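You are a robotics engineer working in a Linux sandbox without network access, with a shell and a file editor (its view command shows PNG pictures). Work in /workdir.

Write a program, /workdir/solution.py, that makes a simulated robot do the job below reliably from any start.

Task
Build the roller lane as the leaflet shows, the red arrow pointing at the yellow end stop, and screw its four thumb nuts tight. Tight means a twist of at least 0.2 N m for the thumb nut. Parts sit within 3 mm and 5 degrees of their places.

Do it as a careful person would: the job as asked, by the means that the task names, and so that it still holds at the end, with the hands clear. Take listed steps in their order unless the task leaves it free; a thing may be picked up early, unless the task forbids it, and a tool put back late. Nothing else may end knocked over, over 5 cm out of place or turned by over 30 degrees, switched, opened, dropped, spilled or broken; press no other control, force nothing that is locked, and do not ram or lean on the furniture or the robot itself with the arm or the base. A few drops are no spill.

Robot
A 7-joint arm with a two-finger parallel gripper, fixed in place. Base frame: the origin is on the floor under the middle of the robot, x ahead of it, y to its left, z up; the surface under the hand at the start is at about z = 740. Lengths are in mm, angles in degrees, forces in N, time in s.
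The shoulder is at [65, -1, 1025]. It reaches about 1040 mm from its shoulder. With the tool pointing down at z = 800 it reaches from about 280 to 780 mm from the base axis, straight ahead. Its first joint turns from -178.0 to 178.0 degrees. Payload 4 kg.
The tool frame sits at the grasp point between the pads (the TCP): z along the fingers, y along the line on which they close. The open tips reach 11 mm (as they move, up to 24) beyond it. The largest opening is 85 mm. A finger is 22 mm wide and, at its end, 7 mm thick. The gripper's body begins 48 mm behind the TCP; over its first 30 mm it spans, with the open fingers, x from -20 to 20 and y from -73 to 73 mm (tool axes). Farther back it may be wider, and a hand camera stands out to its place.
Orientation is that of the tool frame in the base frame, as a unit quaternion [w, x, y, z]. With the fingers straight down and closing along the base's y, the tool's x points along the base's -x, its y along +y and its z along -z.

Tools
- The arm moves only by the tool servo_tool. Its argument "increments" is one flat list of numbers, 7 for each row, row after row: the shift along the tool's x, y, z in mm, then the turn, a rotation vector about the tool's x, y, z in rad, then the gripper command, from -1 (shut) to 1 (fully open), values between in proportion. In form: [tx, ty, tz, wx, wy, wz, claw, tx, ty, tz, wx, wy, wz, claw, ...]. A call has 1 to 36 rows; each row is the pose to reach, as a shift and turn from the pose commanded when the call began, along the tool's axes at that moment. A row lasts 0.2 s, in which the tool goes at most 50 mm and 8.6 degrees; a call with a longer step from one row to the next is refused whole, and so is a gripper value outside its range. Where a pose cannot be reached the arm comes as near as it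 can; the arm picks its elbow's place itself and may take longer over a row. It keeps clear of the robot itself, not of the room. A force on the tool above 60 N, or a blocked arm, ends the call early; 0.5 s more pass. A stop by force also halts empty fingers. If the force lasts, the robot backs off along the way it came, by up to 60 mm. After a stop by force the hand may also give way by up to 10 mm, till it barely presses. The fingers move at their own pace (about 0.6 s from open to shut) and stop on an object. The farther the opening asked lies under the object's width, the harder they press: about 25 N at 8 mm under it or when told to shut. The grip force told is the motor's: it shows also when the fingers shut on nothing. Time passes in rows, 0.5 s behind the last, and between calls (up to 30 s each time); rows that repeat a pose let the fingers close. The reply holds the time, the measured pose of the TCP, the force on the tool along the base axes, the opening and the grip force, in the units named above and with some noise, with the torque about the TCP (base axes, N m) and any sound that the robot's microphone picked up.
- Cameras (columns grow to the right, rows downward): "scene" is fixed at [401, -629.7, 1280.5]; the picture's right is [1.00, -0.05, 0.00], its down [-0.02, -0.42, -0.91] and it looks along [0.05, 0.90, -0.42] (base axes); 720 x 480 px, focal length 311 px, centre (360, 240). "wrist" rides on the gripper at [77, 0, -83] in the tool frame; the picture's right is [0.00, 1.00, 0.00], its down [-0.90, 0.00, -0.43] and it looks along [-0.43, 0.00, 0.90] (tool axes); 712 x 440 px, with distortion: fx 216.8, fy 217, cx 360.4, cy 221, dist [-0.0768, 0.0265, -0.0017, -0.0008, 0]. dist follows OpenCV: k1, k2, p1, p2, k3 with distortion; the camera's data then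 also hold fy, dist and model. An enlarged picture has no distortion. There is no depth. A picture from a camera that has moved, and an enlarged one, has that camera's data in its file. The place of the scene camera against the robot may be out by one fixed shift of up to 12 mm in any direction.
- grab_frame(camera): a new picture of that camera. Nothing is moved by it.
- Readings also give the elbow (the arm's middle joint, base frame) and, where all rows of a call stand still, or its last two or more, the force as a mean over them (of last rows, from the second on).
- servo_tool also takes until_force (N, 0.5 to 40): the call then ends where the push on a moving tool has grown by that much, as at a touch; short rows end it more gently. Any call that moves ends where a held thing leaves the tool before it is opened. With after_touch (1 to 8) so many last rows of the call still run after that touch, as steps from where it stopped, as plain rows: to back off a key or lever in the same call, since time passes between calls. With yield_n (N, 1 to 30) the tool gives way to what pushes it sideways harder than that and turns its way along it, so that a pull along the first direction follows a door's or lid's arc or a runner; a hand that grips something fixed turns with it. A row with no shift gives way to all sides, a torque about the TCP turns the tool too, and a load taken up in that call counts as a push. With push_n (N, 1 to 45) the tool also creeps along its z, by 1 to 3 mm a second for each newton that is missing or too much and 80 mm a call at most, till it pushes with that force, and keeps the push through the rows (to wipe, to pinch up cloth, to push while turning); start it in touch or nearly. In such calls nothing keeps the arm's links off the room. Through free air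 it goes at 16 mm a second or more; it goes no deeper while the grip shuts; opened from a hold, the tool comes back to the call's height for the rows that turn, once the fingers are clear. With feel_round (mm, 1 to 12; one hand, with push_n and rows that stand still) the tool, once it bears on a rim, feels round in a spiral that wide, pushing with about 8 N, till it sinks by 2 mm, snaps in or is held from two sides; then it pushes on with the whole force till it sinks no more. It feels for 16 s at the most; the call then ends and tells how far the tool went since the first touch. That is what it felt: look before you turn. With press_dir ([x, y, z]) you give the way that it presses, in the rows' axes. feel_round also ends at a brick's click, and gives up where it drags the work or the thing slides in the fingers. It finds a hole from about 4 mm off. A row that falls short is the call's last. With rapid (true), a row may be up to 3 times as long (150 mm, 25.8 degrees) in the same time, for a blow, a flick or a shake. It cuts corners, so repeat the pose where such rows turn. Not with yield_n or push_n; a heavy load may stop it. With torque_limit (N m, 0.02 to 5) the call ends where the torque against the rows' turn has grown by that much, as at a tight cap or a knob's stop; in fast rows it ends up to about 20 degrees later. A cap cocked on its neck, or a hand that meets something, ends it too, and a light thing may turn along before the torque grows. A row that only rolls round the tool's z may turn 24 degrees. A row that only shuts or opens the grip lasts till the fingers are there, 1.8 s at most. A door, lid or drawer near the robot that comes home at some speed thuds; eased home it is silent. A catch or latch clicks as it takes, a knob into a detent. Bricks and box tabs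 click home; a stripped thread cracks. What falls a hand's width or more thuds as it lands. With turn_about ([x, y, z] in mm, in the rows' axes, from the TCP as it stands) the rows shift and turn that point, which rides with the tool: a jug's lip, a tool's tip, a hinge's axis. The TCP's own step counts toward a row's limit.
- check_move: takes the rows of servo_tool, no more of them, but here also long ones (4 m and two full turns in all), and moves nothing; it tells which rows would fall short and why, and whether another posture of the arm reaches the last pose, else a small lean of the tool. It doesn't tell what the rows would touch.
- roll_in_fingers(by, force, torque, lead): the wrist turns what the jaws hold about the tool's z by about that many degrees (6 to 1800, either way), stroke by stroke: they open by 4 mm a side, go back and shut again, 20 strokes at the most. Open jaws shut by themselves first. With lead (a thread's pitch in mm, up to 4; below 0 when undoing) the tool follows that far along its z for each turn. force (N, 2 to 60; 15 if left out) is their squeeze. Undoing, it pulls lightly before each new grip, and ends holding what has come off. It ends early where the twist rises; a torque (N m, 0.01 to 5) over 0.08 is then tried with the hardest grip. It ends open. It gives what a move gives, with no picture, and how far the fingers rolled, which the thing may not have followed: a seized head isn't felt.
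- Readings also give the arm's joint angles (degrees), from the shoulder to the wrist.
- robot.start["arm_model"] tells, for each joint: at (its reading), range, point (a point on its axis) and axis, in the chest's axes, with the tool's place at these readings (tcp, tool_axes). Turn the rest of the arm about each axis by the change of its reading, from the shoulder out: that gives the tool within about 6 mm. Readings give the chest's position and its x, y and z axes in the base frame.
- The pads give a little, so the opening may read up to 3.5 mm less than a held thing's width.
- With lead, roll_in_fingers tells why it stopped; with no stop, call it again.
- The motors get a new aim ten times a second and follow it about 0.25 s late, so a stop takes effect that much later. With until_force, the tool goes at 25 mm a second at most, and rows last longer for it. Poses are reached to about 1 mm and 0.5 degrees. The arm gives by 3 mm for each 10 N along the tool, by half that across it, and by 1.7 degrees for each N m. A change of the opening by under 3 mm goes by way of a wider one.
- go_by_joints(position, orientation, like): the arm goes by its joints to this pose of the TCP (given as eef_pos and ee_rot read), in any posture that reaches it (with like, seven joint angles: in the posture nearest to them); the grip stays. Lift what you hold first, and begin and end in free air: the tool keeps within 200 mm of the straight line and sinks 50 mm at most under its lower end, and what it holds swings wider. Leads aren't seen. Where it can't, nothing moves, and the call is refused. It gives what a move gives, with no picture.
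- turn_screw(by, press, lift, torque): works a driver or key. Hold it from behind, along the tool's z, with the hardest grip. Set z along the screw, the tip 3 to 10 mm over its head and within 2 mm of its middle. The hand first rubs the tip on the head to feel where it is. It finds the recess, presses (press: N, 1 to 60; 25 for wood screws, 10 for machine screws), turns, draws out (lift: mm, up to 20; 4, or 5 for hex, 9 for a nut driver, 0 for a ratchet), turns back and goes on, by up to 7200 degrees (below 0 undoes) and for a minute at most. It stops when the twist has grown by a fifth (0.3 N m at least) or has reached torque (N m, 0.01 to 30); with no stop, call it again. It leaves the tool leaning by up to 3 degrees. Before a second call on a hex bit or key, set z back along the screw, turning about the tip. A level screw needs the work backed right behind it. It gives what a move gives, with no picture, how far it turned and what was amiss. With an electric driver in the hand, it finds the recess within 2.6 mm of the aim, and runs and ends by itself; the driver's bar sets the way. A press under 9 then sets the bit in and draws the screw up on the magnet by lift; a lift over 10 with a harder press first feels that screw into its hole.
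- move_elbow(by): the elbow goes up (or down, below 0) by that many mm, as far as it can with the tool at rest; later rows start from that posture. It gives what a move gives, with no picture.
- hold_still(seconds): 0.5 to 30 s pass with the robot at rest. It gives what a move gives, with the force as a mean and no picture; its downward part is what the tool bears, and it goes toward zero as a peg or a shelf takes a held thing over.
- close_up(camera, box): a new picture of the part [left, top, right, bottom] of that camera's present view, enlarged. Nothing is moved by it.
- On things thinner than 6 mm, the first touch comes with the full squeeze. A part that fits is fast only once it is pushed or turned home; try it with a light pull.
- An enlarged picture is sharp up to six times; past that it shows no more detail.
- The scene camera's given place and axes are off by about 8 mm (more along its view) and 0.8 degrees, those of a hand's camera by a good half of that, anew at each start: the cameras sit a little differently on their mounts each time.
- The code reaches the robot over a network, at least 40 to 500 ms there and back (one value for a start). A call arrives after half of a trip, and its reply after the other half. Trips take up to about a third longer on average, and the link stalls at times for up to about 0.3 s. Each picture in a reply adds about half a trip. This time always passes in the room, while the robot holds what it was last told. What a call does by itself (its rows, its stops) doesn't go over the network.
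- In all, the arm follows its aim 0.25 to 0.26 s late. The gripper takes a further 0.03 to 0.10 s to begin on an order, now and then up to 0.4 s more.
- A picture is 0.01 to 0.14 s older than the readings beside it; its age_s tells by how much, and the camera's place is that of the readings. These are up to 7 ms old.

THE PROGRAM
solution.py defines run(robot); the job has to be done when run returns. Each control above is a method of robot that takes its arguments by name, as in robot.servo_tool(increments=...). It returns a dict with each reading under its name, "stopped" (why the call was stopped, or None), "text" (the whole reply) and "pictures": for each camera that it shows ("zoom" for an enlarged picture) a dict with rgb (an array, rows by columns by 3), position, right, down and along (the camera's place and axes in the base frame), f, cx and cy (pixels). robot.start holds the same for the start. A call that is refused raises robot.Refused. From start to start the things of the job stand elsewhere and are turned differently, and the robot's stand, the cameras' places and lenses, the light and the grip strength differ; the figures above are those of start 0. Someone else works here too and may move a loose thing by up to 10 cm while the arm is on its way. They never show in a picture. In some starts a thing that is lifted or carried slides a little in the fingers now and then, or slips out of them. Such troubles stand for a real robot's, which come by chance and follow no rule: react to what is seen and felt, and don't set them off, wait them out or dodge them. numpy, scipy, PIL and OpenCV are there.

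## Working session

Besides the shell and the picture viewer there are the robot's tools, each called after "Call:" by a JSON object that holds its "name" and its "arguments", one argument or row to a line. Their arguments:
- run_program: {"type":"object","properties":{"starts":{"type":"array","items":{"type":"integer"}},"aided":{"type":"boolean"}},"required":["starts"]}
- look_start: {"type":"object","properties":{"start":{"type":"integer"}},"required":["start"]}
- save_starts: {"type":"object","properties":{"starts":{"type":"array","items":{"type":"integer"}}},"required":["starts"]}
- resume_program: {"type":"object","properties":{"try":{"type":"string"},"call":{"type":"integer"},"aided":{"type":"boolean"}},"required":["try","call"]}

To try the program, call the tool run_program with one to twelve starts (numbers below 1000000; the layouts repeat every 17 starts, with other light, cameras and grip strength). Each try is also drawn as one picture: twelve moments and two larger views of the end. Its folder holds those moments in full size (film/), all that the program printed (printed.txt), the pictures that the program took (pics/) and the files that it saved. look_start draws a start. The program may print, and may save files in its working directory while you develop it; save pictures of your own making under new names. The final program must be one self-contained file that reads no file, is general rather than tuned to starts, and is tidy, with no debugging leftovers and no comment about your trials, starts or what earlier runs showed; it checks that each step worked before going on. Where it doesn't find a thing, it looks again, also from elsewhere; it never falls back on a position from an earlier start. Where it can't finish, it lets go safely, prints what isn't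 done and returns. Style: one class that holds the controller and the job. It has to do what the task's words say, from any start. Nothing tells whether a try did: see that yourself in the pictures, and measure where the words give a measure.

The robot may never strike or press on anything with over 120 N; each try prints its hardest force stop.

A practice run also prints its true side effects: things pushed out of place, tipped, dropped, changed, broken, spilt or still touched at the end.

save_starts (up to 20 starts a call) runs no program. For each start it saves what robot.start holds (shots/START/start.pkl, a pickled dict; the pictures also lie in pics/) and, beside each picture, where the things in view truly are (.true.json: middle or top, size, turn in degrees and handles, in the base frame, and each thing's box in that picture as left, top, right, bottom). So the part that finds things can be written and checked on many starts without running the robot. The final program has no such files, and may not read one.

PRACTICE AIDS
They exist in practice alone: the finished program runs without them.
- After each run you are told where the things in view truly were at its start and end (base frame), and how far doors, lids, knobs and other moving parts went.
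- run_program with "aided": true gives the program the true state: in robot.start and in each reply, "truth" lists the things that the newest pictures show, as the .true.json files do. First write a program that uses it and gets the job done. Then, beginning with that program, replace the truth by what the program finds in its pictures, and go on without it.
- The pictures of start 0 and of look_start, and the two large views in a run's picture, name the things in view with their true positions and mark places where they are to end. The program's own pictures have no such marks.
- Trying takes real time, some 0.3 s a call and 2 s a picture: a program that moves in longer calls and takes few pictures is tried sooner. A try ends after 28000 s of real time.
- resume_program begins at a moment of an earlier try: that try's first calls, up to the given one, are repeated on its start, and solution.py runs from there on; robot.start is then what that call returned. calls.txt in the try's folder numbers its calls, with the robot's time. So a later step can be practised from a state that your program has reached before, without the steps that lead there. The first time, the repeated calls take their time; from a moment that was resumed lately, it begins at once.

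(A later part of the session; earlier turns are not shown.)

View /workdir/pics/sc0.png

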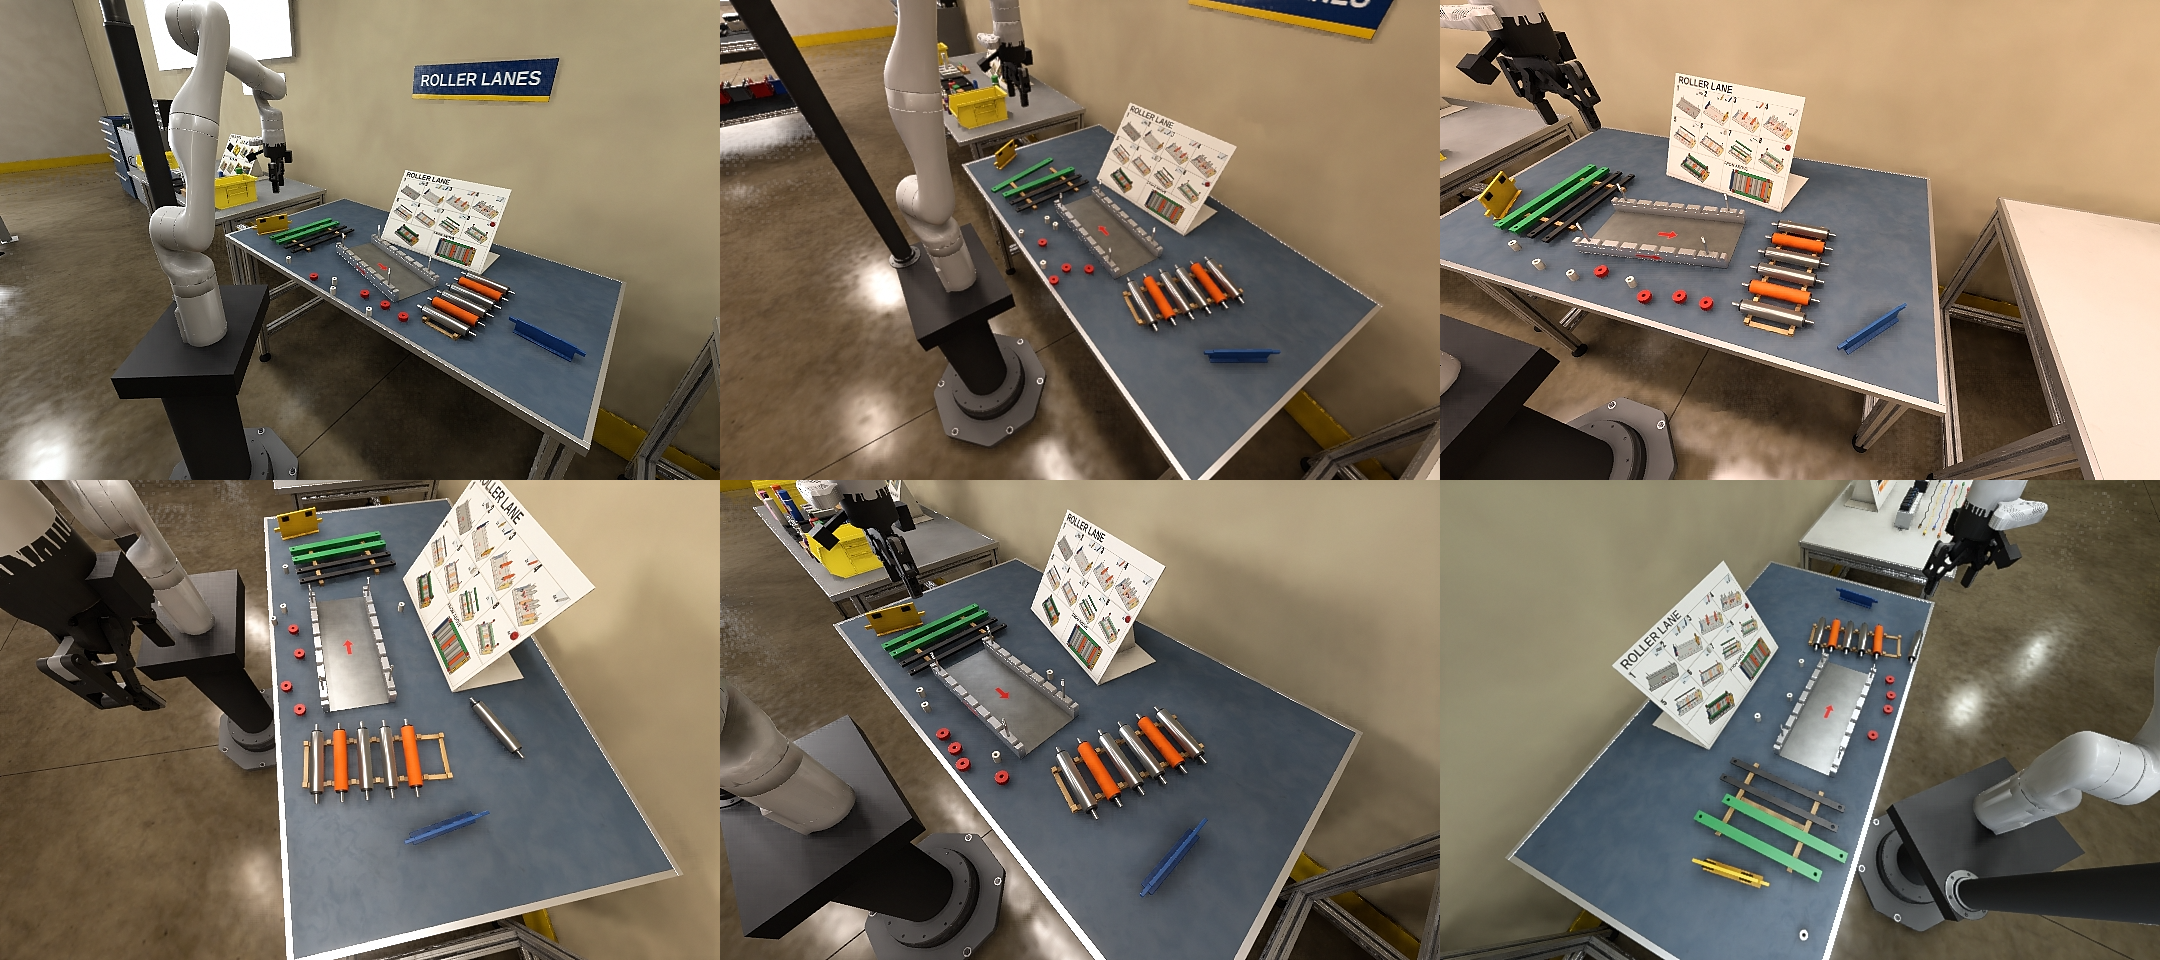

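View /workdir/pics/sc1.png

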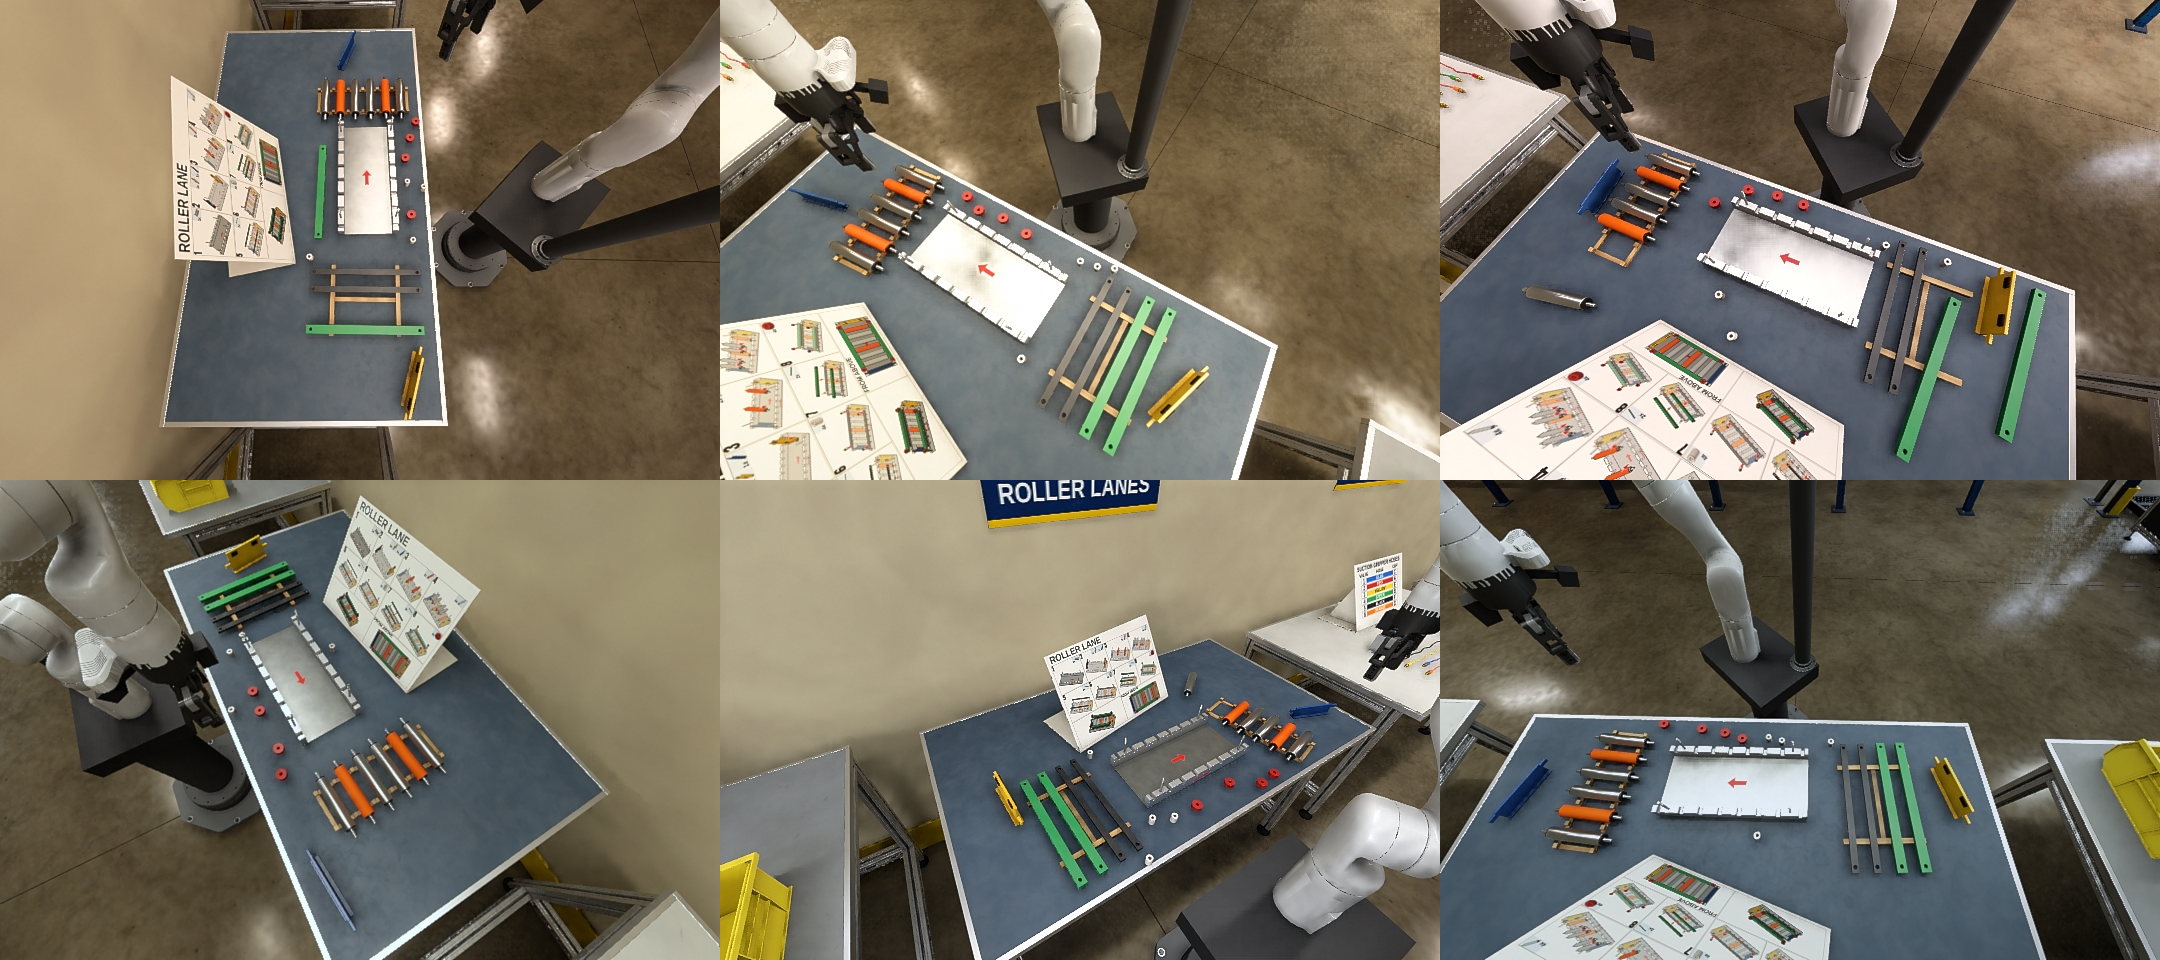

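View /workdir/pics/sc2.png

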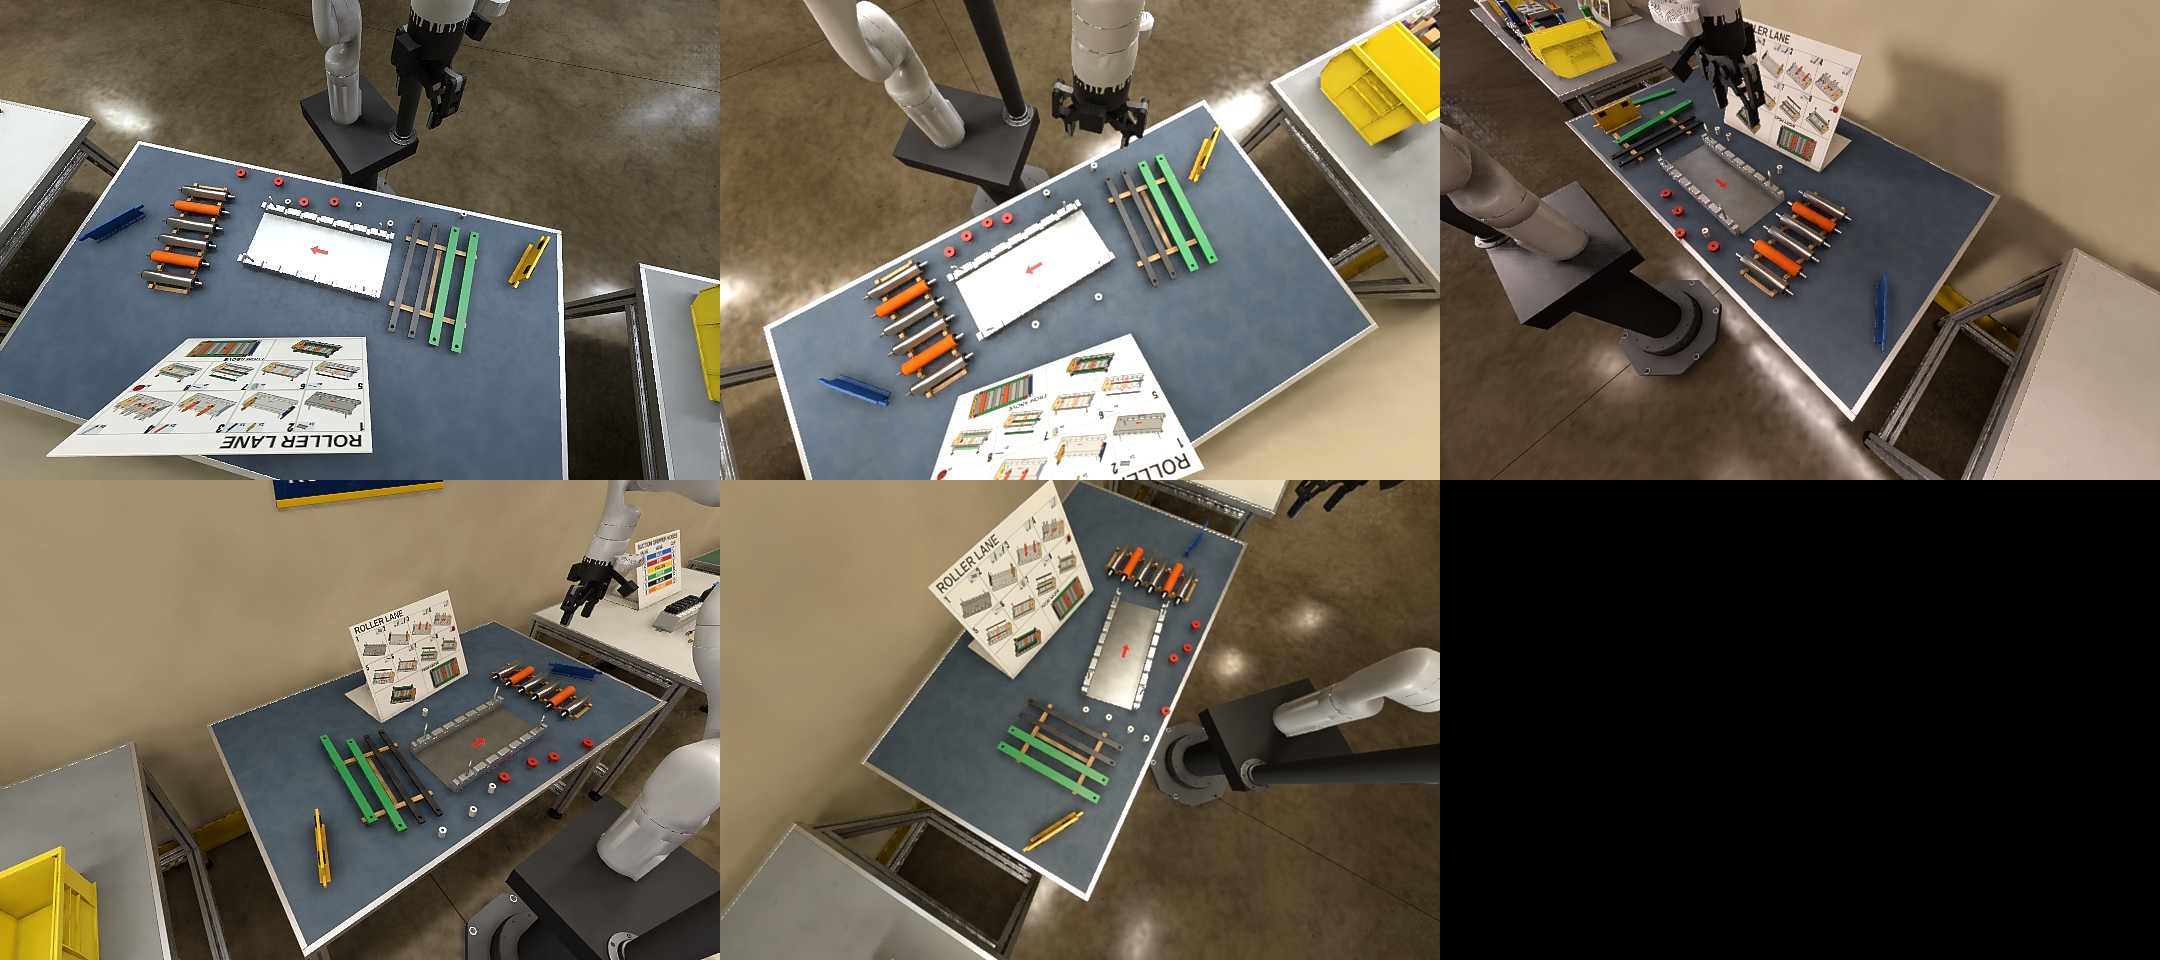

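```bash
cd /workdir && grep -E "==|frame|plate|stop" tab.txt | cut -c1-90 | sed -e 's/\[[0-9.]*, 17[02].0, [0-9.]*\]//' | grep -v == | awk '{printf "%s |", $0; if (NR%3==0) print ""}'; grep -E "roller" tab.txt | awk '{print $(NF-1)}' | sort -n | tail -12; grep spacer tab.txt | awk '{print $(NF-1)}' | sort -n | (head -5; tail -3); grep -v " 0 [0-9]* \[\]" tab.txt | grep -v ==
```

```text
    end stop [97.0, 635.0, 775.0]  117.0 0 642 [] |    entry plate [880.0, -67.0, 759.0]  -140.0 0 883 [] |    lane frame [535.0, 309.0, 787.0]  -62.0 0 618 [] |
    end stop [428.0, 517.0, 775.0]  124.0 0 671 [] |    entry plate [528.0, -582.0, 759.0]  57.0 0 786 [] |    lane frame [518.0, -65.0, 787.0]  88.0 0 522 [] |
    end stop [469.0, 321.0, 775.0]  -59.0 0 568 [] |    entry plate [363.0, -716.0, 759.0]  48.0 0 803 [] |    lane frame [487.0, -184.0, 787.0]  -82.0 0 521 [] |
    end stop [381.0, 367.0, 775.0]  101.0 0 529 [] |    entry plate [569.0, -643.0, 759.0]  -83.0 0 859 [] |    lane frame [463.0, -170.0, 787.0]  89.0 0 493 [] |
    end stop [400.0, 477.0, 775.0]  75.0 0 623 [] |    entry plate [442.0, -502.0, 759.0]  88.0 0 669 [] |    lane frame [463.0, 16.0, 787.0]  -89.0 0 463 [] |
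    end stop [159.0, 615.0, 775.0]  -37.0 0 635 [] |    entry plate [894.0, -58.0, 759.0]  -49.0 0 896 [] |    lane frame [464.0, 252.0, 787.0]  -45.0 0 528 [] |
    end stop [-1.0, 696.0, 775.0]  -152.0 0 696 [] |    entry plate [868.0, 67.0, 759.0]  -156.0 0 871 [] |    lane frame [477.0, 367.0, 787.0]  -44.0 0 602 [] |
    end stop [52.0, 741.0, 775.0]  -67.0 0 743 [] |    entry plate [783.0, 65.0, 759.0]  59.0 0 786 [] |    lane frame [391.0, 371.0, 787.0]  -47.0 0 539 [] |
    end stop [0.0, 590.0, 775.0]  -48.0 0 590 [] |    entry plate [733.0, -25.0, 759.0]  141.0 0 733 [] |    lane frame [358.0, 332.0, 787.0]  -45.0 0 488 [] |
    end stop [531.0, 379.0, 775.0]  -76.0 0 652 [] |    entry plate [323.0, -647.0, 759.0]  6.0 0 723 [] |    lane frame [481.0, -151.0, 787.0]  -88.0 0 504 [] |
    end stop [568.0, 435.0, 775.0]  94.0 0 715 [] |    entry plate [406.0, -577.0, 759.0]  161.0 0 706 [] |    lane frame [471.0, -53.0, 787.0]  -89.0 0 474 [] |
    end stop [-15.0, 741.0, 775.0]  -31.0 0 741 [] |    entry plate [762.0, 8.0, 759.0]  117.0 0 762 [] |    lane frame [358.0, 358.0, 787.0]  -45.0 0 506 [] |
    end stop [-80.0, 693.0, 775.0]  -69.0 0 698 [] |    entry plate [797.0, 34.0, 759.0]  -84.0 0 798 [] |    lane frame [361.0, 382.0, 787.0]  -46.0 0 526 [] |
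    end stop [-50.0, 701.0, 775.0]  -99.0 0 703 [] |    entry plate [731.0, 56.0, 759.0]  179.0 0 733 [] |    lane frame [357.0, 352.0, 787.0]  -43.0 0 501 [] |
    end stop [395.0, 377.0, 775.0]  -89.0 0 546 [] |    entry plate [456.0, -678.0, 759.0]  121.0 0 817 [] |    lane frame [453.0, -118.0, 787.0]  -91.0 0 468 [] |
    end stop [410.0, 535.0, 775.0]  -112.0 0 674 [] |    entry plate [517.0, -533.0, 759.0]  -54.0 0 743 [] |    lane frame [457.0, 6.0, 787.0]  -88.0 0 457 [] |
    end stop [-25.0, 744.0, 775.0]  -166.0 0 744 [] |    entry plate [760.0, -5.0, 759.0]  -141.0 0 760 [] |    lane frame [415.0, 390.0, 787.0]  -35.0 0 569 [] |
780
781
784
790
804
813
817
819
822
863
878
881
277
290
295
303
316
```

```bash
cd /workdir && cat > solution.py <<'E'
import numpy as np, time, pickle
from scipy.spatial.transform import Rotation as Rot
from PIL import Image

def q2R(q): return Rot.from_quat([q[1],q[2],q[3],q[0]]).as_matrix()
def down(yaw,pitch=0):
    return Rot.from_euler('z',yaw,degrees=True).as_matrix()@Rot.from_euler('y',pitch,degrees=True).as_matrix()@np.diag([-1.,1,-1])
class X:
    def __init__(s,r):
        s.r=r; s.p=np.array(r.start['eef_pos']); s.R=q2R(r.start['ee_rot']); s.g=1; s.n=0
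    def move(s,p,R):
        p=np.array(p,float)
        d=s.R.T@(p-s.p); w=Rot.from_matrix(s.R.T@R).as_rotvec()
        n=int(max(np.linalg.norm(d)/40,np.degrees(np.linalg.norm(w))/8))+1
        rows=[]
        for i in range(1,n+1): rows+= [*(d*i/n),*(w*i/n),s.g]
        t=time.time()
        o=s.r.servo_tool(increments=[float(x) for x in rows])
        s.p,s.R=p,R
        print('move',p,'->',o['eef_pos'],o['stopped'],list(o.get('pictures',{})),time.time()-t)
        return o
    def pic(s,name,box=None,cam='wrist'):
        t=time.time()
        o=s.r.grab_frame(camera=cam) if box is None else s.r.close_up(camera=cam,box=box)
        for k,v in o['pictures'].items():
            print(name,k,{a:(b if a!='rgb' else b.shape) for a,b in v.items()},time.time()-t)
            pickle.dump(v,open(f'{name}.pkl','wb'))
        return o
def run(robot):
    x=X(robot)
    print(robot.start.get('truth'))
    o=x.move([520,0,1080],down(0,-30)); print(o['text']); print(o.keys())
    o=x.pic('a'); print(o['text']); print(o.keys())
    o=x.pic('b',[256,100,456,300]); print(o['text'])
    o=x.pic('c',[300,160,420,280])
    o=x.pic('s',[300,20,460,210],'scene')
    x.move([463,16,950],down(0,25)); x.pic('d')
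    x.pic('e',[200,100,520,340])
E

```

```text
(no output)
```

Call:
{"name": "run_program", "arguments": {
  "starts": [4],
  "aided": true
}}

```text
start 4: the program ran to its end; ended at 5 s after 8 calls; force stops 0; side effects: none; picture: runs/003_start4/film.png
truly, at the start (base frame, mm): lane frame middle [463.0, 16.0, 787.0], turned -89.0 degrees; steel roller middle [566.0, -335.0, 760.0], turned -17.0 degrees; steel roller middle [422.0, -291.0, 760.0], turned -17.0 degrees; brake roller middle [470.0, -306.0, 760.0], turned -17.0 degrees; steel roller middle [661.0, -365.0, 760.0], turned -17.0 degrees; steel roller middle [518.0, -321.0, 760.0], turned -17.0 degrees; brake roller middle [613.0, -350.0, 760.0], turned -17.0 degrees; end stop middle [400.0, 477.0, 775.0], turned 75.0 degrees; entry plate middle [442.0, -502.0, 759.0], turned 88.0 degrees; spacer middle [589.0, -21.0, 751.0], turned 49.0 degrees; spacer middle [346.0, -136.0, 751.0], turned 16.0 degrees; keeper strip middle [481.0, 239.0, 756.0], turned 2.0 degrees; guide rail middle [478.0, 339.0, 758.0], turned 2.0 degrees; spacer middle [319.0, 152.0, 751.0], turned -139.0 degrees; spacer middle [306.0, 97.0, 751.0], turned -49.0 degrees; keeper strip middle [479.0, 287.0, 756.0], turned 2.0 degrees
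truly, at the end (base frame, mm): lane frame middle [463.0, 16.0, 787.0], turned -89.0 degrees; steel roller middle [566.0, -335.0, 760.0], turned -17.0 degrees; steel roller middle [422.0, -291.0, 760.0], turned -17.0 degrees; brake roller middle [470.0, -306.0, 760.0], turned -17.0 degrees; steel roller middle [661.0, -365.0, 760.0], turned -17.0 degrees; steel roller middle [518.0, -321.0, 760.0], turned -17.0 degrees; brake roller middle [613.0, -350.0, 760.0], turned -17.0 degrees; end stop middle [400.0, 477.0, 775.0], turned 75.0 degrees; entry plate middle [442.0, -502.0, 759.0], turned 88.0 degrees; spacer middle [589.0, -21.0, 751.0], turned 49.0 degrees; spacer middle [346.0, -136.0, 751.0], turned 16.0 degrees; keeper strip middle [481.0, 239.0, 756.0], turned 2.0 degrees; guide rail middle [478.0, 339.0, 758.0], turned 2.0 degrees; spacer middle [319.0, 152.0, 751.0], turned -139.0 degrees; spacer middle [306.0, 97.0, 751.0], turned -49.0 degrees; keeper strip middle [479.0, 287.0, 756.0], turned 2.0 degrees
-29.7, 1442.9]
joints allow a turn about the tool's z of: [350.0, -50.0]
chest position: [-0.1, -0.0, 1024.9]
chest axes: [[1.0, 0.0, 0.0], [0.0, 1.0, 0.0], [0.0, 0.0, 1.0]]
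dict_keys(['stopped', 'text', 'time', 'eef_pos', 'ee_rot', 'ft_force', 'moment', 'width', 'grasp_force', 'joint angles', 'elbow', "joints allow a turn about the tool's z of", 'chest position', 'chest axes', 'truth', 'pictures'])
a wrist {'position': array([ 410.9,   -1.7, 1116. ]), 'right': array([-6.e-04,  1.e+00,  6.e-04]), 'down': array([ 5.653e-01, -2.000e-04,  8.249e-01]), 'along': array([ 0.8249,  0.0009, -0.5653]), 'f': 216.8, 'cx': 360.4, 'cy': 221.0, 'fy': 217.0, 'dist': array([-0.0768,  0.0265, -0.0017, -0.0008,  0.    ]), 'model': 'radial', 'age_s': 0.023, 'rgb': (440, 712, 3)} 1.3442702293395996
taken
dict_keys(['stopped', 'text', 'taken', 'truth', 'pictures'])
b zoom {'position': array([ 410.8,   -1.6, 1115.9]), 'right': array([-6.e-04,  1.e+00,  7.e-04]), 'down': array([ 5.653e-01, -3.000e-04,  8.249e-01]), 'along': array([ 0.8249,  0.001 , -0.5653]), 'f': 465.9, 'cx': 365.5, 'cy': 268.0, 'age_s': 0.026, 'rgb': (443, 712, 3)} 0.8706381320953369
2.15 times; it has an f, cx and cy of its own
c zoom {'position': array([ 410.8,   -1.5, 1115.9]), 'right': array([-6.e-04,  1.e+00,  6.e-04]), 'down': array([ 5.652e-01, -2.000e-04,  8.249e-01]), 'along': array([ 8.249e-01,  8.000e-04, -5.652e-01]), 'f': 790.4, 'cx': 357.2, 'cy': 224.5, 'age_s': 0.029, 'rgb': (443, 712, 3)} 0.7605123519897461
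s zoom {'position': array([ 229.7, -489.7, 1272.6]), 'right': array([ 0.7305, -0.6829,  0.    ]), 'down': array([-0.5296, -0.5666, -0.6312]), 'along': array([ 0.4311,  0.4612, -0.7756]), 'f': 745.2, 'cx': 309.5, 'cy': 555.8, 'age_s': 0.092, 'rgb': (480, 720, 3)} 0.6938717365264893
move [463.  16. 950.] -> [460.6, 13.7, 950.9] None [] 1.0886595249176025
d wrist {'position': array([ 425.6,   13. , 1059.5]), 'right': array([0.0016, 1.    , 0.0022]), 'down': array([ 0.9999, -0.0017,  0.0135]), 'along': array([ 0.0135,  0.0022, -0.9999]), 'f': 216.8, 'cx': 360.4, 'cy': 221.0, 'fy': 217.0, 'dist': array([-0.0768,  0.0265, -0.0017, -0.0008,  0.    ]), 'model': 'radial', 'age_s': 0.037, 'rgb': (440, 712, 3)} 1.4907927513122559
e zoom {'position': array([ 425.6,   12.9, 1059.4]), 'right': array([0.0017, 1.    , 0.0021]), 'down': array([ 0.9999, -0.0018,  0.014 ]), 'along': array([ 0.014 ,  0.002 , -0.9999]), 'f': 380.3, 'cx': 356.0, 'cy': 221.9, 'age_s': 0.05, 'rgb': (443, 712, 3)} 0.8971154689788818
```

```bash
cd /workdir && ls -R runs/003_start4 | head -50; cat runs/003_start4/calls.txt; cut -c1-200 runs/003_start4/printed.txt | sed -n 2,16p; python3 -c "
from PIL import Image
import glob
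fs=sorted(glob.glob('runs/003_start4/pics/*.png'));print(fs)
"
```

```text
runs/003_start4:
a.pkl
b.pkl
c.pkl
calls.txt
d.pkl
e.pkl
film
film.png
pics
printed.txt
s.pkl
solution.py

runs/003_start4/film:
00_0s.png
01_0s.png
02_0s.png
03_5s.png
04_5s.png
05_5s.png
06_5s.png
07_5s.png
08_5s.png
09_5s.png
10_5s.png
11_5s.png

runs/003_start4/pics:
000_scene.json
000_scene.png
000_wrist.json
000_wrist.png
002_wrist.json
002_wrist.png
003_zoom.json
003_zoom.png
004_zoom.json
004_zoom.png
005_zoom.json
005_zoom.png
008_wrist.json
008_wrist.png
009_zoom.json
009_zoom.png
1 2.3 s servo_tool
2 2.4 s grab_frame
3 2.6 s close_up
4 2.7 s close_up
5 2.9 s close_up
6 5.0 s servo_tool
7 5.1 s grab_frame
8 5.3 s close_up
move [ 520.    0. 1080.] -> [519.2, -1.0, 1081.5] None [] 1.2757694721221924
time: 2.3
eef_pos: [519.2, -1.0, 1081.5]
ee_rot: [0.259, -0.001, 0.966, 0.0]
ft_force: [0.0, -0.4, -0.8]
moment: [0.0, 0.02, 0.01]
width: 84.9
grasp_force: 0.0
joint angles: [-59.3, 4.3, -61.8, 105.7, 6.7, 42.4, 174.9]
elbow: [66.9, -29.7, 1442.9]
joints allow a turn about the tool's z of: [350.0, -50.0]
chest position: [-0.1, -0.0, 1024.9]
chest axes: [[1.0, 0.0, 0.0], [0.0, 1.0, 0.0], [0.0, 0.0, 1.0]]
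dict_keys(['stopped', 'text', 'time', 'eef_pos', 'ee_rot', 'ft_force', 'moment', 'width', 'grasp_force', 'joint angles', 'elbow', "joints allow a turn about the tool's z of", 'chest position', 'chest 
a wrist {'position': array([ 410.9,   -1.7, 1116. ]), 'right': array([-6.e-04,  1.e+00,  6.e-04]), 'down': array([ 5.653e-01, -2.000e-04,  8.249e-01]), 'along': array([ 0.8249,  0.0009, -0.5653]), 'f'
['runs/003_start4/pics/000_scene.png', 'runs/003_start4/pics/000_wrist.png', 'runs/003_start4/pics/002_wrist.png', 'runs/003_start4/pics/003_zoom.png', 'runs/003_start4/pics/004_zoom.png', 'runs/003_start4/pics/005_zoom.png', 'runs/003_start4/pics/008_wrist.png', 'runs/003_start4/pics/009_zoom.png']
```

```bash
cd /workdir && cat > mont.py <<'E'
import sys
from PIL import Image
def mont(fs,out,cols=2,rot=0,scale=1):
    ims=[Image.open(f).convert('RGB') for f in fs]
    if rot: ims=[i.rotate(rot,expand=True) for i in ims]
    if scale!=1: ims=[i.resize((int(i.width*scale),int(i.height*scale)),Image.LANCZOS) for i in ims]
    W=max(i.width for i in ims);H=max(i.height for i in ims)
    rows=(len(ims)+cols-1)//cols
    m=Image.new('RGB',(W*cols,H*rows))
    for k,i in enumerate(ims): m.paste(i,((k%cols)*W,(k//cols)*H))
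    m.save(out)
if __name__=='__main__':
    a=sys.argv
    mont(a[5:],a[1],int(a[2]),int(a[3]),float(a[4]))
E
P=runs/003_start4/pics; python3 mont.py pics/m.png 2 180 1 $P/002_wrist.png $P/003_zoom.png $P/004_zoom.png $P/008_wrist.png $P/009_zoom.png $P/005_zoom.png
```

```text
(no output)
```

View /workdir/pics/m.png

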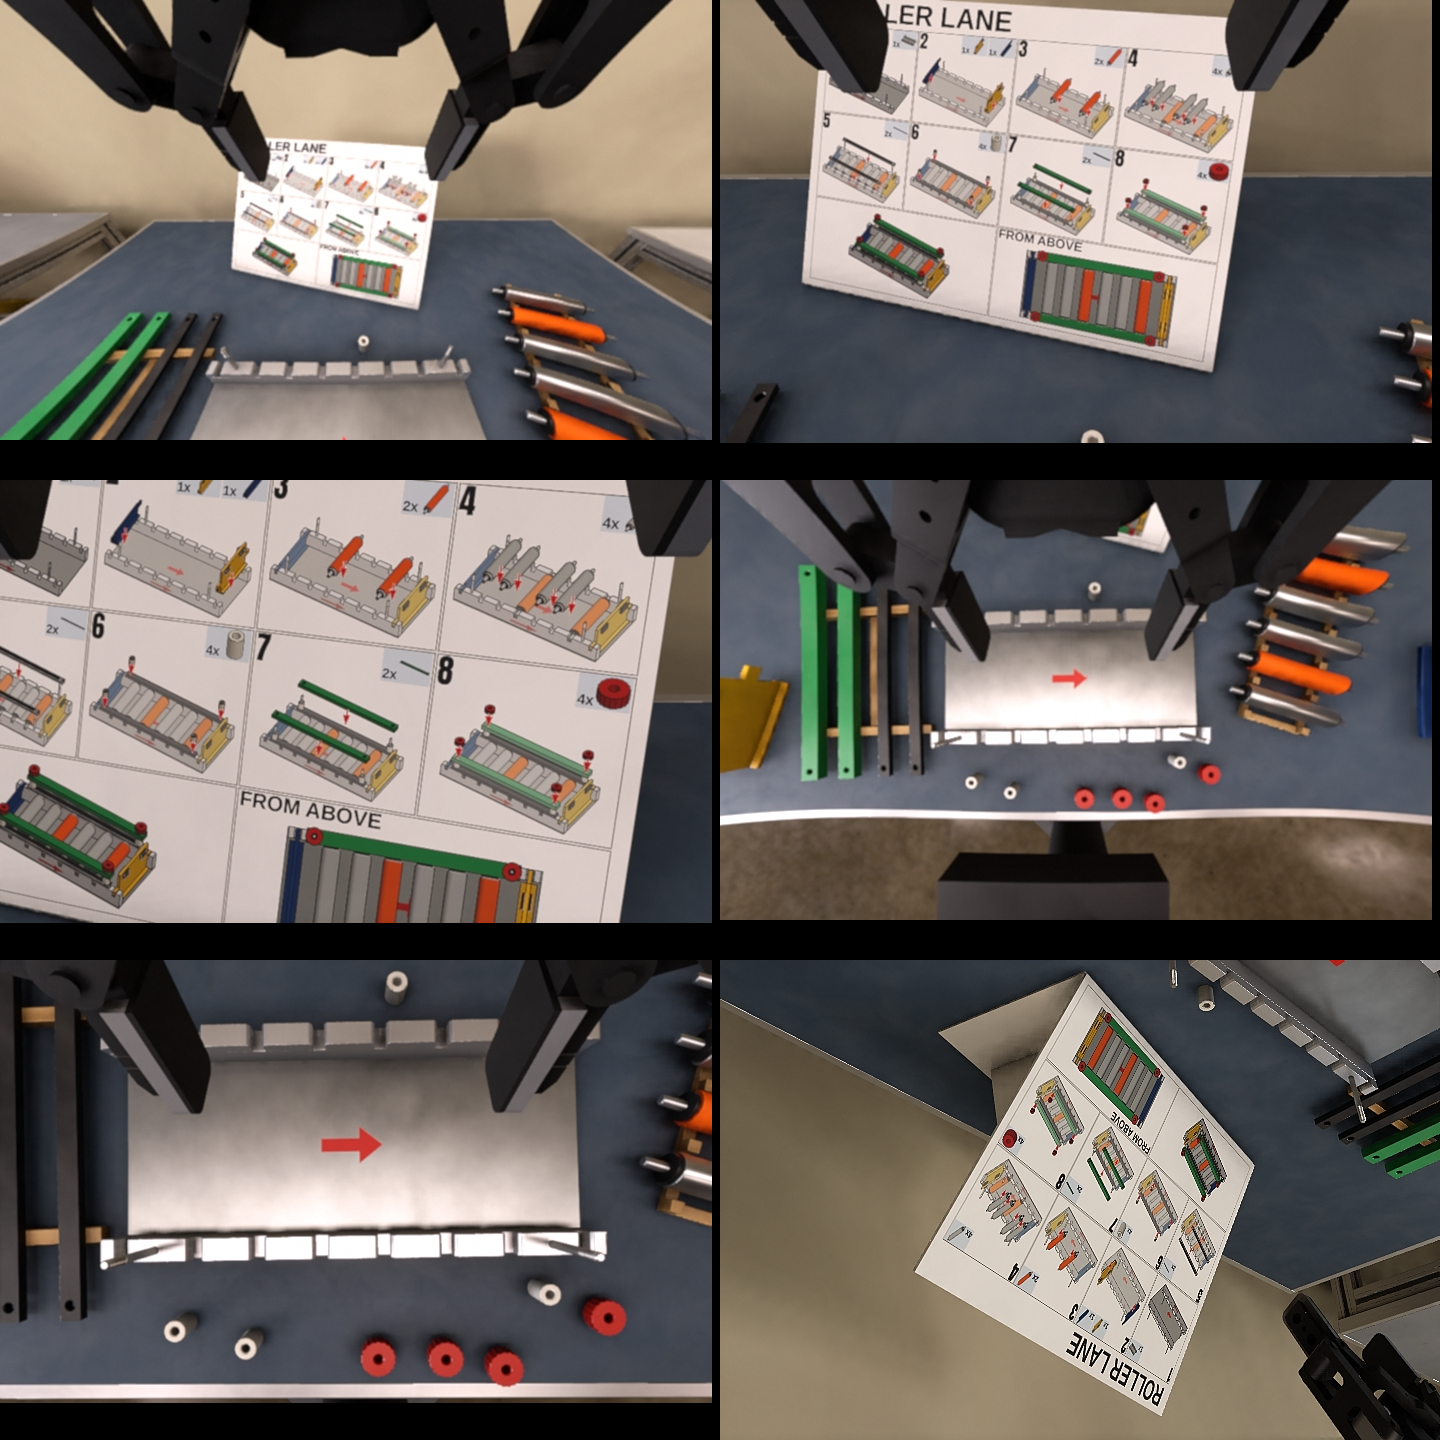

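```bash
cd /workdir && cat > xlib.py <<'E'
import numpy as np, time, pickle, cv2
from scipy.spatial.transform import Rotation as Rot
def q2R(q): return Rot.from_quat([q[1],q[2],q[3],q[0]]).as_matrix()
def down(yaw,pitch=0):
    return Rot.from_euler('z',yaw,degrees=True).as_matrix()@Rot.from_euler('y',pitch,degrees=True).as_matrix()@np.diag([-1.,1,-1])
def proj(v,P):
    P=np.atleast_2d(P)-v['position']
    c=np.stack([P@v['right'],P@v['down'],P@v['along']],1)
    x=c[:,0]/c[:,2];y=c[:,1]/c[:,2]
    if 'dist' in v:
        k1,k2,p1,p2,k3=v['dist'];r2=x*x+y*y;f=1+k1*r2+k2*r2*r2
        x,y=x*f+2*p1*x*y+p2*(r2+2*x*x),y*f+p1*(r2+2*y*y)+2*p2*x*y
    return np.stack([v['f']*x+v['cx'],v.get('fy',v['f'])*y+v['cy']],1)
def ray(v,uv):
    uv=np.atleast_2d(np.array(uv,float))
    K=np.array([[v['f'],0,v['cx']],[0,v.get('fy',v['f']),v['cy']],[0,0,1]])
    xy=cv2.undistortPoints(uv[:,None],K,np.array(v.get('dist',[0]*5),float))[:,0]
    d=xy[:,:1]*v['right']+xy[:,1:]*v['down']+v['along']
    return d/np.linalg.norm(d,axis=1,keepdims=True)
def hit(v,uv,z):
    d=ray(v,uv); return v['position']+d*((z-v['position'][2])/d[:,2:])
class X:
    def __init__(s,r):
        s.r=r; s.p=np.array(r.start['eef_pos']); s.R=q2R(r.start['ee_rot']); s.g=1; s.n=0
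    def move(s,p,R=None,speed=40,**kw):
        p=np.array(p,float)
        if R is None: R=s.R
        d=s.R.T@(p-s.p); w=Rot.from_matrix(s.R.T@R).as_rotvec()
        n=int(max(np.linalg.norm(d)/speed,np.degrees(np.linalg.norm(w))/8))+1
        rows=[]
        for i in range(1,n+1): rows+= [*(d*i/n),*(w*i/n),s.g]
        rows+=rows[-7:]*2
        o=s.r.servo_tool(increments=[float(x) for x in rows],**kw)
        s.p,s.R=p,R; s.o=o
        print('move',np.round(p,1),'->',o['eef_pos'],o['stopped'],o['ft_force'],o['width'],o['joint angles'])
        return o
    def pic(s,name,box=None,cam='wrist'):
        o=s.r.grab_frame(camera=cam) if box is None else s.r.close_up(camera=cam,box=[int(round(b)) for b in box])
        for k,v in o['pictures'].items():
            v=dict(v); v['truth']=o.get('truth'); v['tcp']=s.o['eef_pos']; v['rot']=s.o['ee_rot']
            pickle.dump(v,open(f'{name}.pkl','wb')); 
        return v
    def cam(s):
        C=np.array([[0,1,0],[-.9025,0,-.4307],[-.4307,0,.9025]])
        return dict(position=s.p+s.R@np.array([76.5,0,-84]),right=s.R@C[0],down=s.R@C[1],along=s.R@C[2],f=216.8,fy=217,cx=360.4,cy=221,dist=[-0.0768,0.0265,-0.0017,-0.0008,0])
    def zoom(s,name,P,mag):
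        u,v=proj(s.cam(),P)[0]; w,h=356/mag,220/mag
        return s.pic(name,[u-w,v-h,u+w,v+h])
    def aim(s,P,dist,yaw,elev,off=0):
        "camera at dist from P, looking toward azimuth yaw, down by elev; P off degrees above (in picture) the axis"
        a=np.radians(yaw);e=np.radians(elev)
        d=np.array([np.cos(a)*np.cos(e),np.sin(a)*np.cos(e),-np.sin(e)])
        R=down(yaw,(elev-off)-64.5)
        s.move(np.array(P)-d*dist-R@np.array([76.5,0,-84]),R)
E
cat > solution.py <<'E'
import sys; sys.path.insert(0,'/workdir')
E
cat xlib.py > solution.py; cat >> solution.py <<'E'
def run(robot):
    x=X(robot)
    x.move([610,-20,1000],down(0,-30)); x.pic('leaf')
    for i,b in enumerate([[400,210],[330,210],[260,210],[400,150],[330,150],[260,150],[400,80],[290,70]]):
        x.pic(f'leaf{i}',[b[0]-70,b[1]-44,b[0]+70,b[1]+44])
    x.move([450,100,1000],down(0))
    E=np.array([400,477,775.])
    for i,(yaw,el) in enumerate([(75,40),(75,88),(-15,40),(-15,88),(-105,50)]):
        x.aim(E,260,yaw,el); x.zoom(f'end{i}',E,2.3)
    x.move([450,100,1000],down(0))
    E=np.array([463,-150,775.])
    for i,(yaw,el) in enumerate([(0,35),(0,88),(-90,45)]):
        x.aim(E,240,yaw,el); x.zoom(f'fr{i}',E,2.3)
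    E=np.array([442,-502,759.])
    for i,(yaw,el) in enumerate([(-92,40),(-92,88),(-2,35),(88,50)]):
        x.aim(E,240,yaw,el); x.zoom(f'ent{i}',E,2.3)
E
cat > pk.py <<'E'
import sys,pickle
from PIL import Image
# pk.py out cols rot scale files...
a=sys.argv
ims=[Image.fromarray(pickle.load(open(f,'rb'))['rgb']) for f in a[5:]]
cols,rot,scale=int(a[2]),int(a[3]),float(a[4])
if rot: ims=[i.rotate(rot,expand=True) for i in ims]
if scale!=1: ims=[i.resize((int(i.width*scale),int(i.height*scale)),Image.LANCZOS) for i in ims]
W=max(i.width for i in ims);H=max(i.height for i in ims)
m=Image.new('RGB',(W*cols,H*((len(ims)+cols-1)//cols)))
for k,i in enumerate(ims): m.paste(i,((k%cols)*W,(k//cols)*H))
m.save(a[1])
E
```

```text
(no output)
```

Call:
{"name": "run_program", "arguments": {
  "starts": [4],
  "aided": true
}}

```text
start 4: the program ran to its end; ended at 45 s after 36 calls; force stops 0; side effects: lane roller is still touched; picture: runs/004_start4/film.png
truly, at the start (base frame, mm): lane frame middle [463.0, 16.0, 787.0], turned -89.0 degrees; steel roller middle [566.0, -335.0, 760.0], turned -17.0 degrees; steel roller middle [422.0, -291.0, 760.0], turned -17.0 degrees; brake roller middle [470.0, -306.0, 760.0], turned -17.0 degrees; steel roller middle [661.0, -365.0, 760.0], turned -17.0 degrees; steel roller middle [518.0, -321.0, 760.0], turned -17.0 degrees; brake roller middle [613.0, -350.0, 760.0], turned -17.0 degrees; end stop middle [400.0, 477.0, 775.0], turned 75.0 degrees; entry plate middle [442.0, -502.0, 759.0], turned 88.0 degrees; spacer middle [589.0, -21.0, 751.0], turned 49.0 degrees; spacer middle [346.0, -136.0, 751.0], turned 16.0 degrees; keeper strip middle [481.0, 239.0, 756.0], turned 2.0 degrees;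 guide rail middle [478.0, 339.0, 758.0], turned 2.0 degrees; spacer middle [319.0, 152.0, 751.0], turned -139.0 degrees; spacer middle [306.0, 97.0, 751.0], turned -49.0 degrees; keeper strip middle [479.0, 287.0, 756.0], turned 2.0 degrees
truly, at the end (base frame, mm): lane frame middle [463.0, 15.0, 787.0], turned -89.0 degrees; steel roller middle [507.0, -349.0, 760.0], turned -10.0 degrees; steel roller middle [359.0, -323.0, 760.0], turned -10.0 degrees; brake roller middle [407.0, -349.0, 760.0], turned -7.0 degrees; steel roller middle [606.0, -367.0, 760.0], turned -10.0 degrees; steel roller middle [452.0, -340.0, 760.0], turned -10.0 degrees; brake roller middle [557.0, -358.0, 760.0], turned -10.0 degrees; end stop middle [400.0, 477.0, 775.0], turned 75.0 degrees; entry plate middle [442.0, -502.0, 759.0], turned 88.0 degrees; spacer middle [589.0, -21.0, 751.0], turned 49.0 degrees; spacer middle [346.0, -136.0, 751.0], turned 16.0 degrees; keeper strip middle [481.0, 239.0, 756.0], turned 2.0 degrees; guide rail middle [478.0, 339.0, 758.0], turned 2.0 degrees; spacer middle [319.0, 152.0, 751.0], turned -139.0 degrees; spacer middle [306.0, 97.0, 751.0], turned -49.0 degrees; keeper strip middle [479.0, 287.0, 756.0], turned 2.0 degrees
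move [ 610.  -20. 1000.] -> [608.8, -22.2, 999.1] None [0.0, -0.4, -0.7] 84.9 [-30.8, 21.4, -36.9, 102.2, 24.8, 32.3, 161.5]
move [ 450.  100. 1000.] -> [446.4, 98.9, 1001.5] None [0.0, 0.5, 0.1] 84.9 [-17.3, 20.0, -42.7, 96.5, 14.5, 69.2, 151.2]
move [375.5 385.5 897.4] -> [375.4, 383.9, 896.6] None [0.1, 0.0, -0.6] 84.9 [1.0, 40.8, -64.0, 111.9, 53.6, 33.3, 161.6]
move [407.1 503.6 927.3] -> [401.2, 482.5, 921.1] None [-0.6, 0.3, -0.2] 84.9 [41.6, 72.6, -84.2, 37.0, 73.4, 115.4, 175.4]
move [308.5 501.5 897.4] -> [305.3, 485.1, 888.0] None [0.0, -0.1, -0.5] 84.9 [43.3, 52.4, -61.9, 92.1, 73.6, 78.8, 38.7]
move [426.6 469.9 927.3] -> [422.1, 446.8, 917.2] None [0.4, 1.0, -0.3] 84.9 [11.9, 70.5, -84.0, 63.0, 46.4, 85.4, 92.5]
move [418.6 546.6 912. ] -> [413.0, 527.1, 914.1] None [-0.3, 0.5, -0.3] 84.9 [44.1, 64.0, -52.7, 37.8, 45.9, 96.7, 1.4]
move [ 450.  100. 1000.] -> [442.4, 69.8, 937.9] None [0.1, -0.1, -0.8] 84.9 [-44.4, 62.0, -102.6, 108.4, 58.5, 83.4, 112.2]
move [ 374.3 -150.   877.2] -> [399.1, -85.7, 836.8] stopped in row 9: the arm was blocked (hand on something outside); the commanded pose is now the measured one [-9.4, 8.6, 14.0] 83.1 [-90.4, 84.8, -98.3, 146.4, 105.3, 59.2, 119.1]
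move [ 491.3 -150.   907.3] -> [516.1, -85.6, 876.1] None [-0.1, -0.1, -0.1] 85.1 [-46.1, 72.2, -85.4, 75.2, 54.1, 99.5, 158.3]
move [463.  -80.4 891.1] -> [481.2, -18.5, 872.9] None [0.3, 0.3, 0.1] 85.1 [-41.9, 41.9, -67.5, 114.0, 59.8, 56.6, 38.6]
move [ 444.8 -422.6  868.6] -> [504.0, -344.8, 779.1] None [-2.8, 3.0, 9.3] 85.1 [-66.5, 59.9, -56.0, 95.0, 72.8, 53.3, 73.5]
move [ 441.  -530.3  891.3] -> [509.9, -440.1, 771.5] None [0.9, -0.2, -0.2] 85.1 [-58.3, 88.5, -69.3, 10.0, 44.3, 107.0, 140.4]
move [ 353.4 -498.9  861.2] -> [449.7, -417.6, 770.5] None [12.5, -1.7, 45.6] 85.8 [-97.2, 104.2, -108.1, 89.2, 88.3, 77.8, 175.7]
move [ 439.9 -561.1  880.7] -> [449.4, -417.6, 770.4] None [11.5, -1.1, 46.6] 85.8 [-97.3, 104.3, -108.2, 89.2, 88.3, 77.8, 175.6]
```

```bash
cd /workdir && R=runs/004_start4; python3 pk.py pics/m.png 2 180 1 $R/leaf{3,4,5,0,1,2,6,7}.pkl; python3 pk.py pics/m2.png 2 180 1 $R/end{0,1,2,3,4}.pkl $R/fr0.pkl
```

```text
(no output)
```

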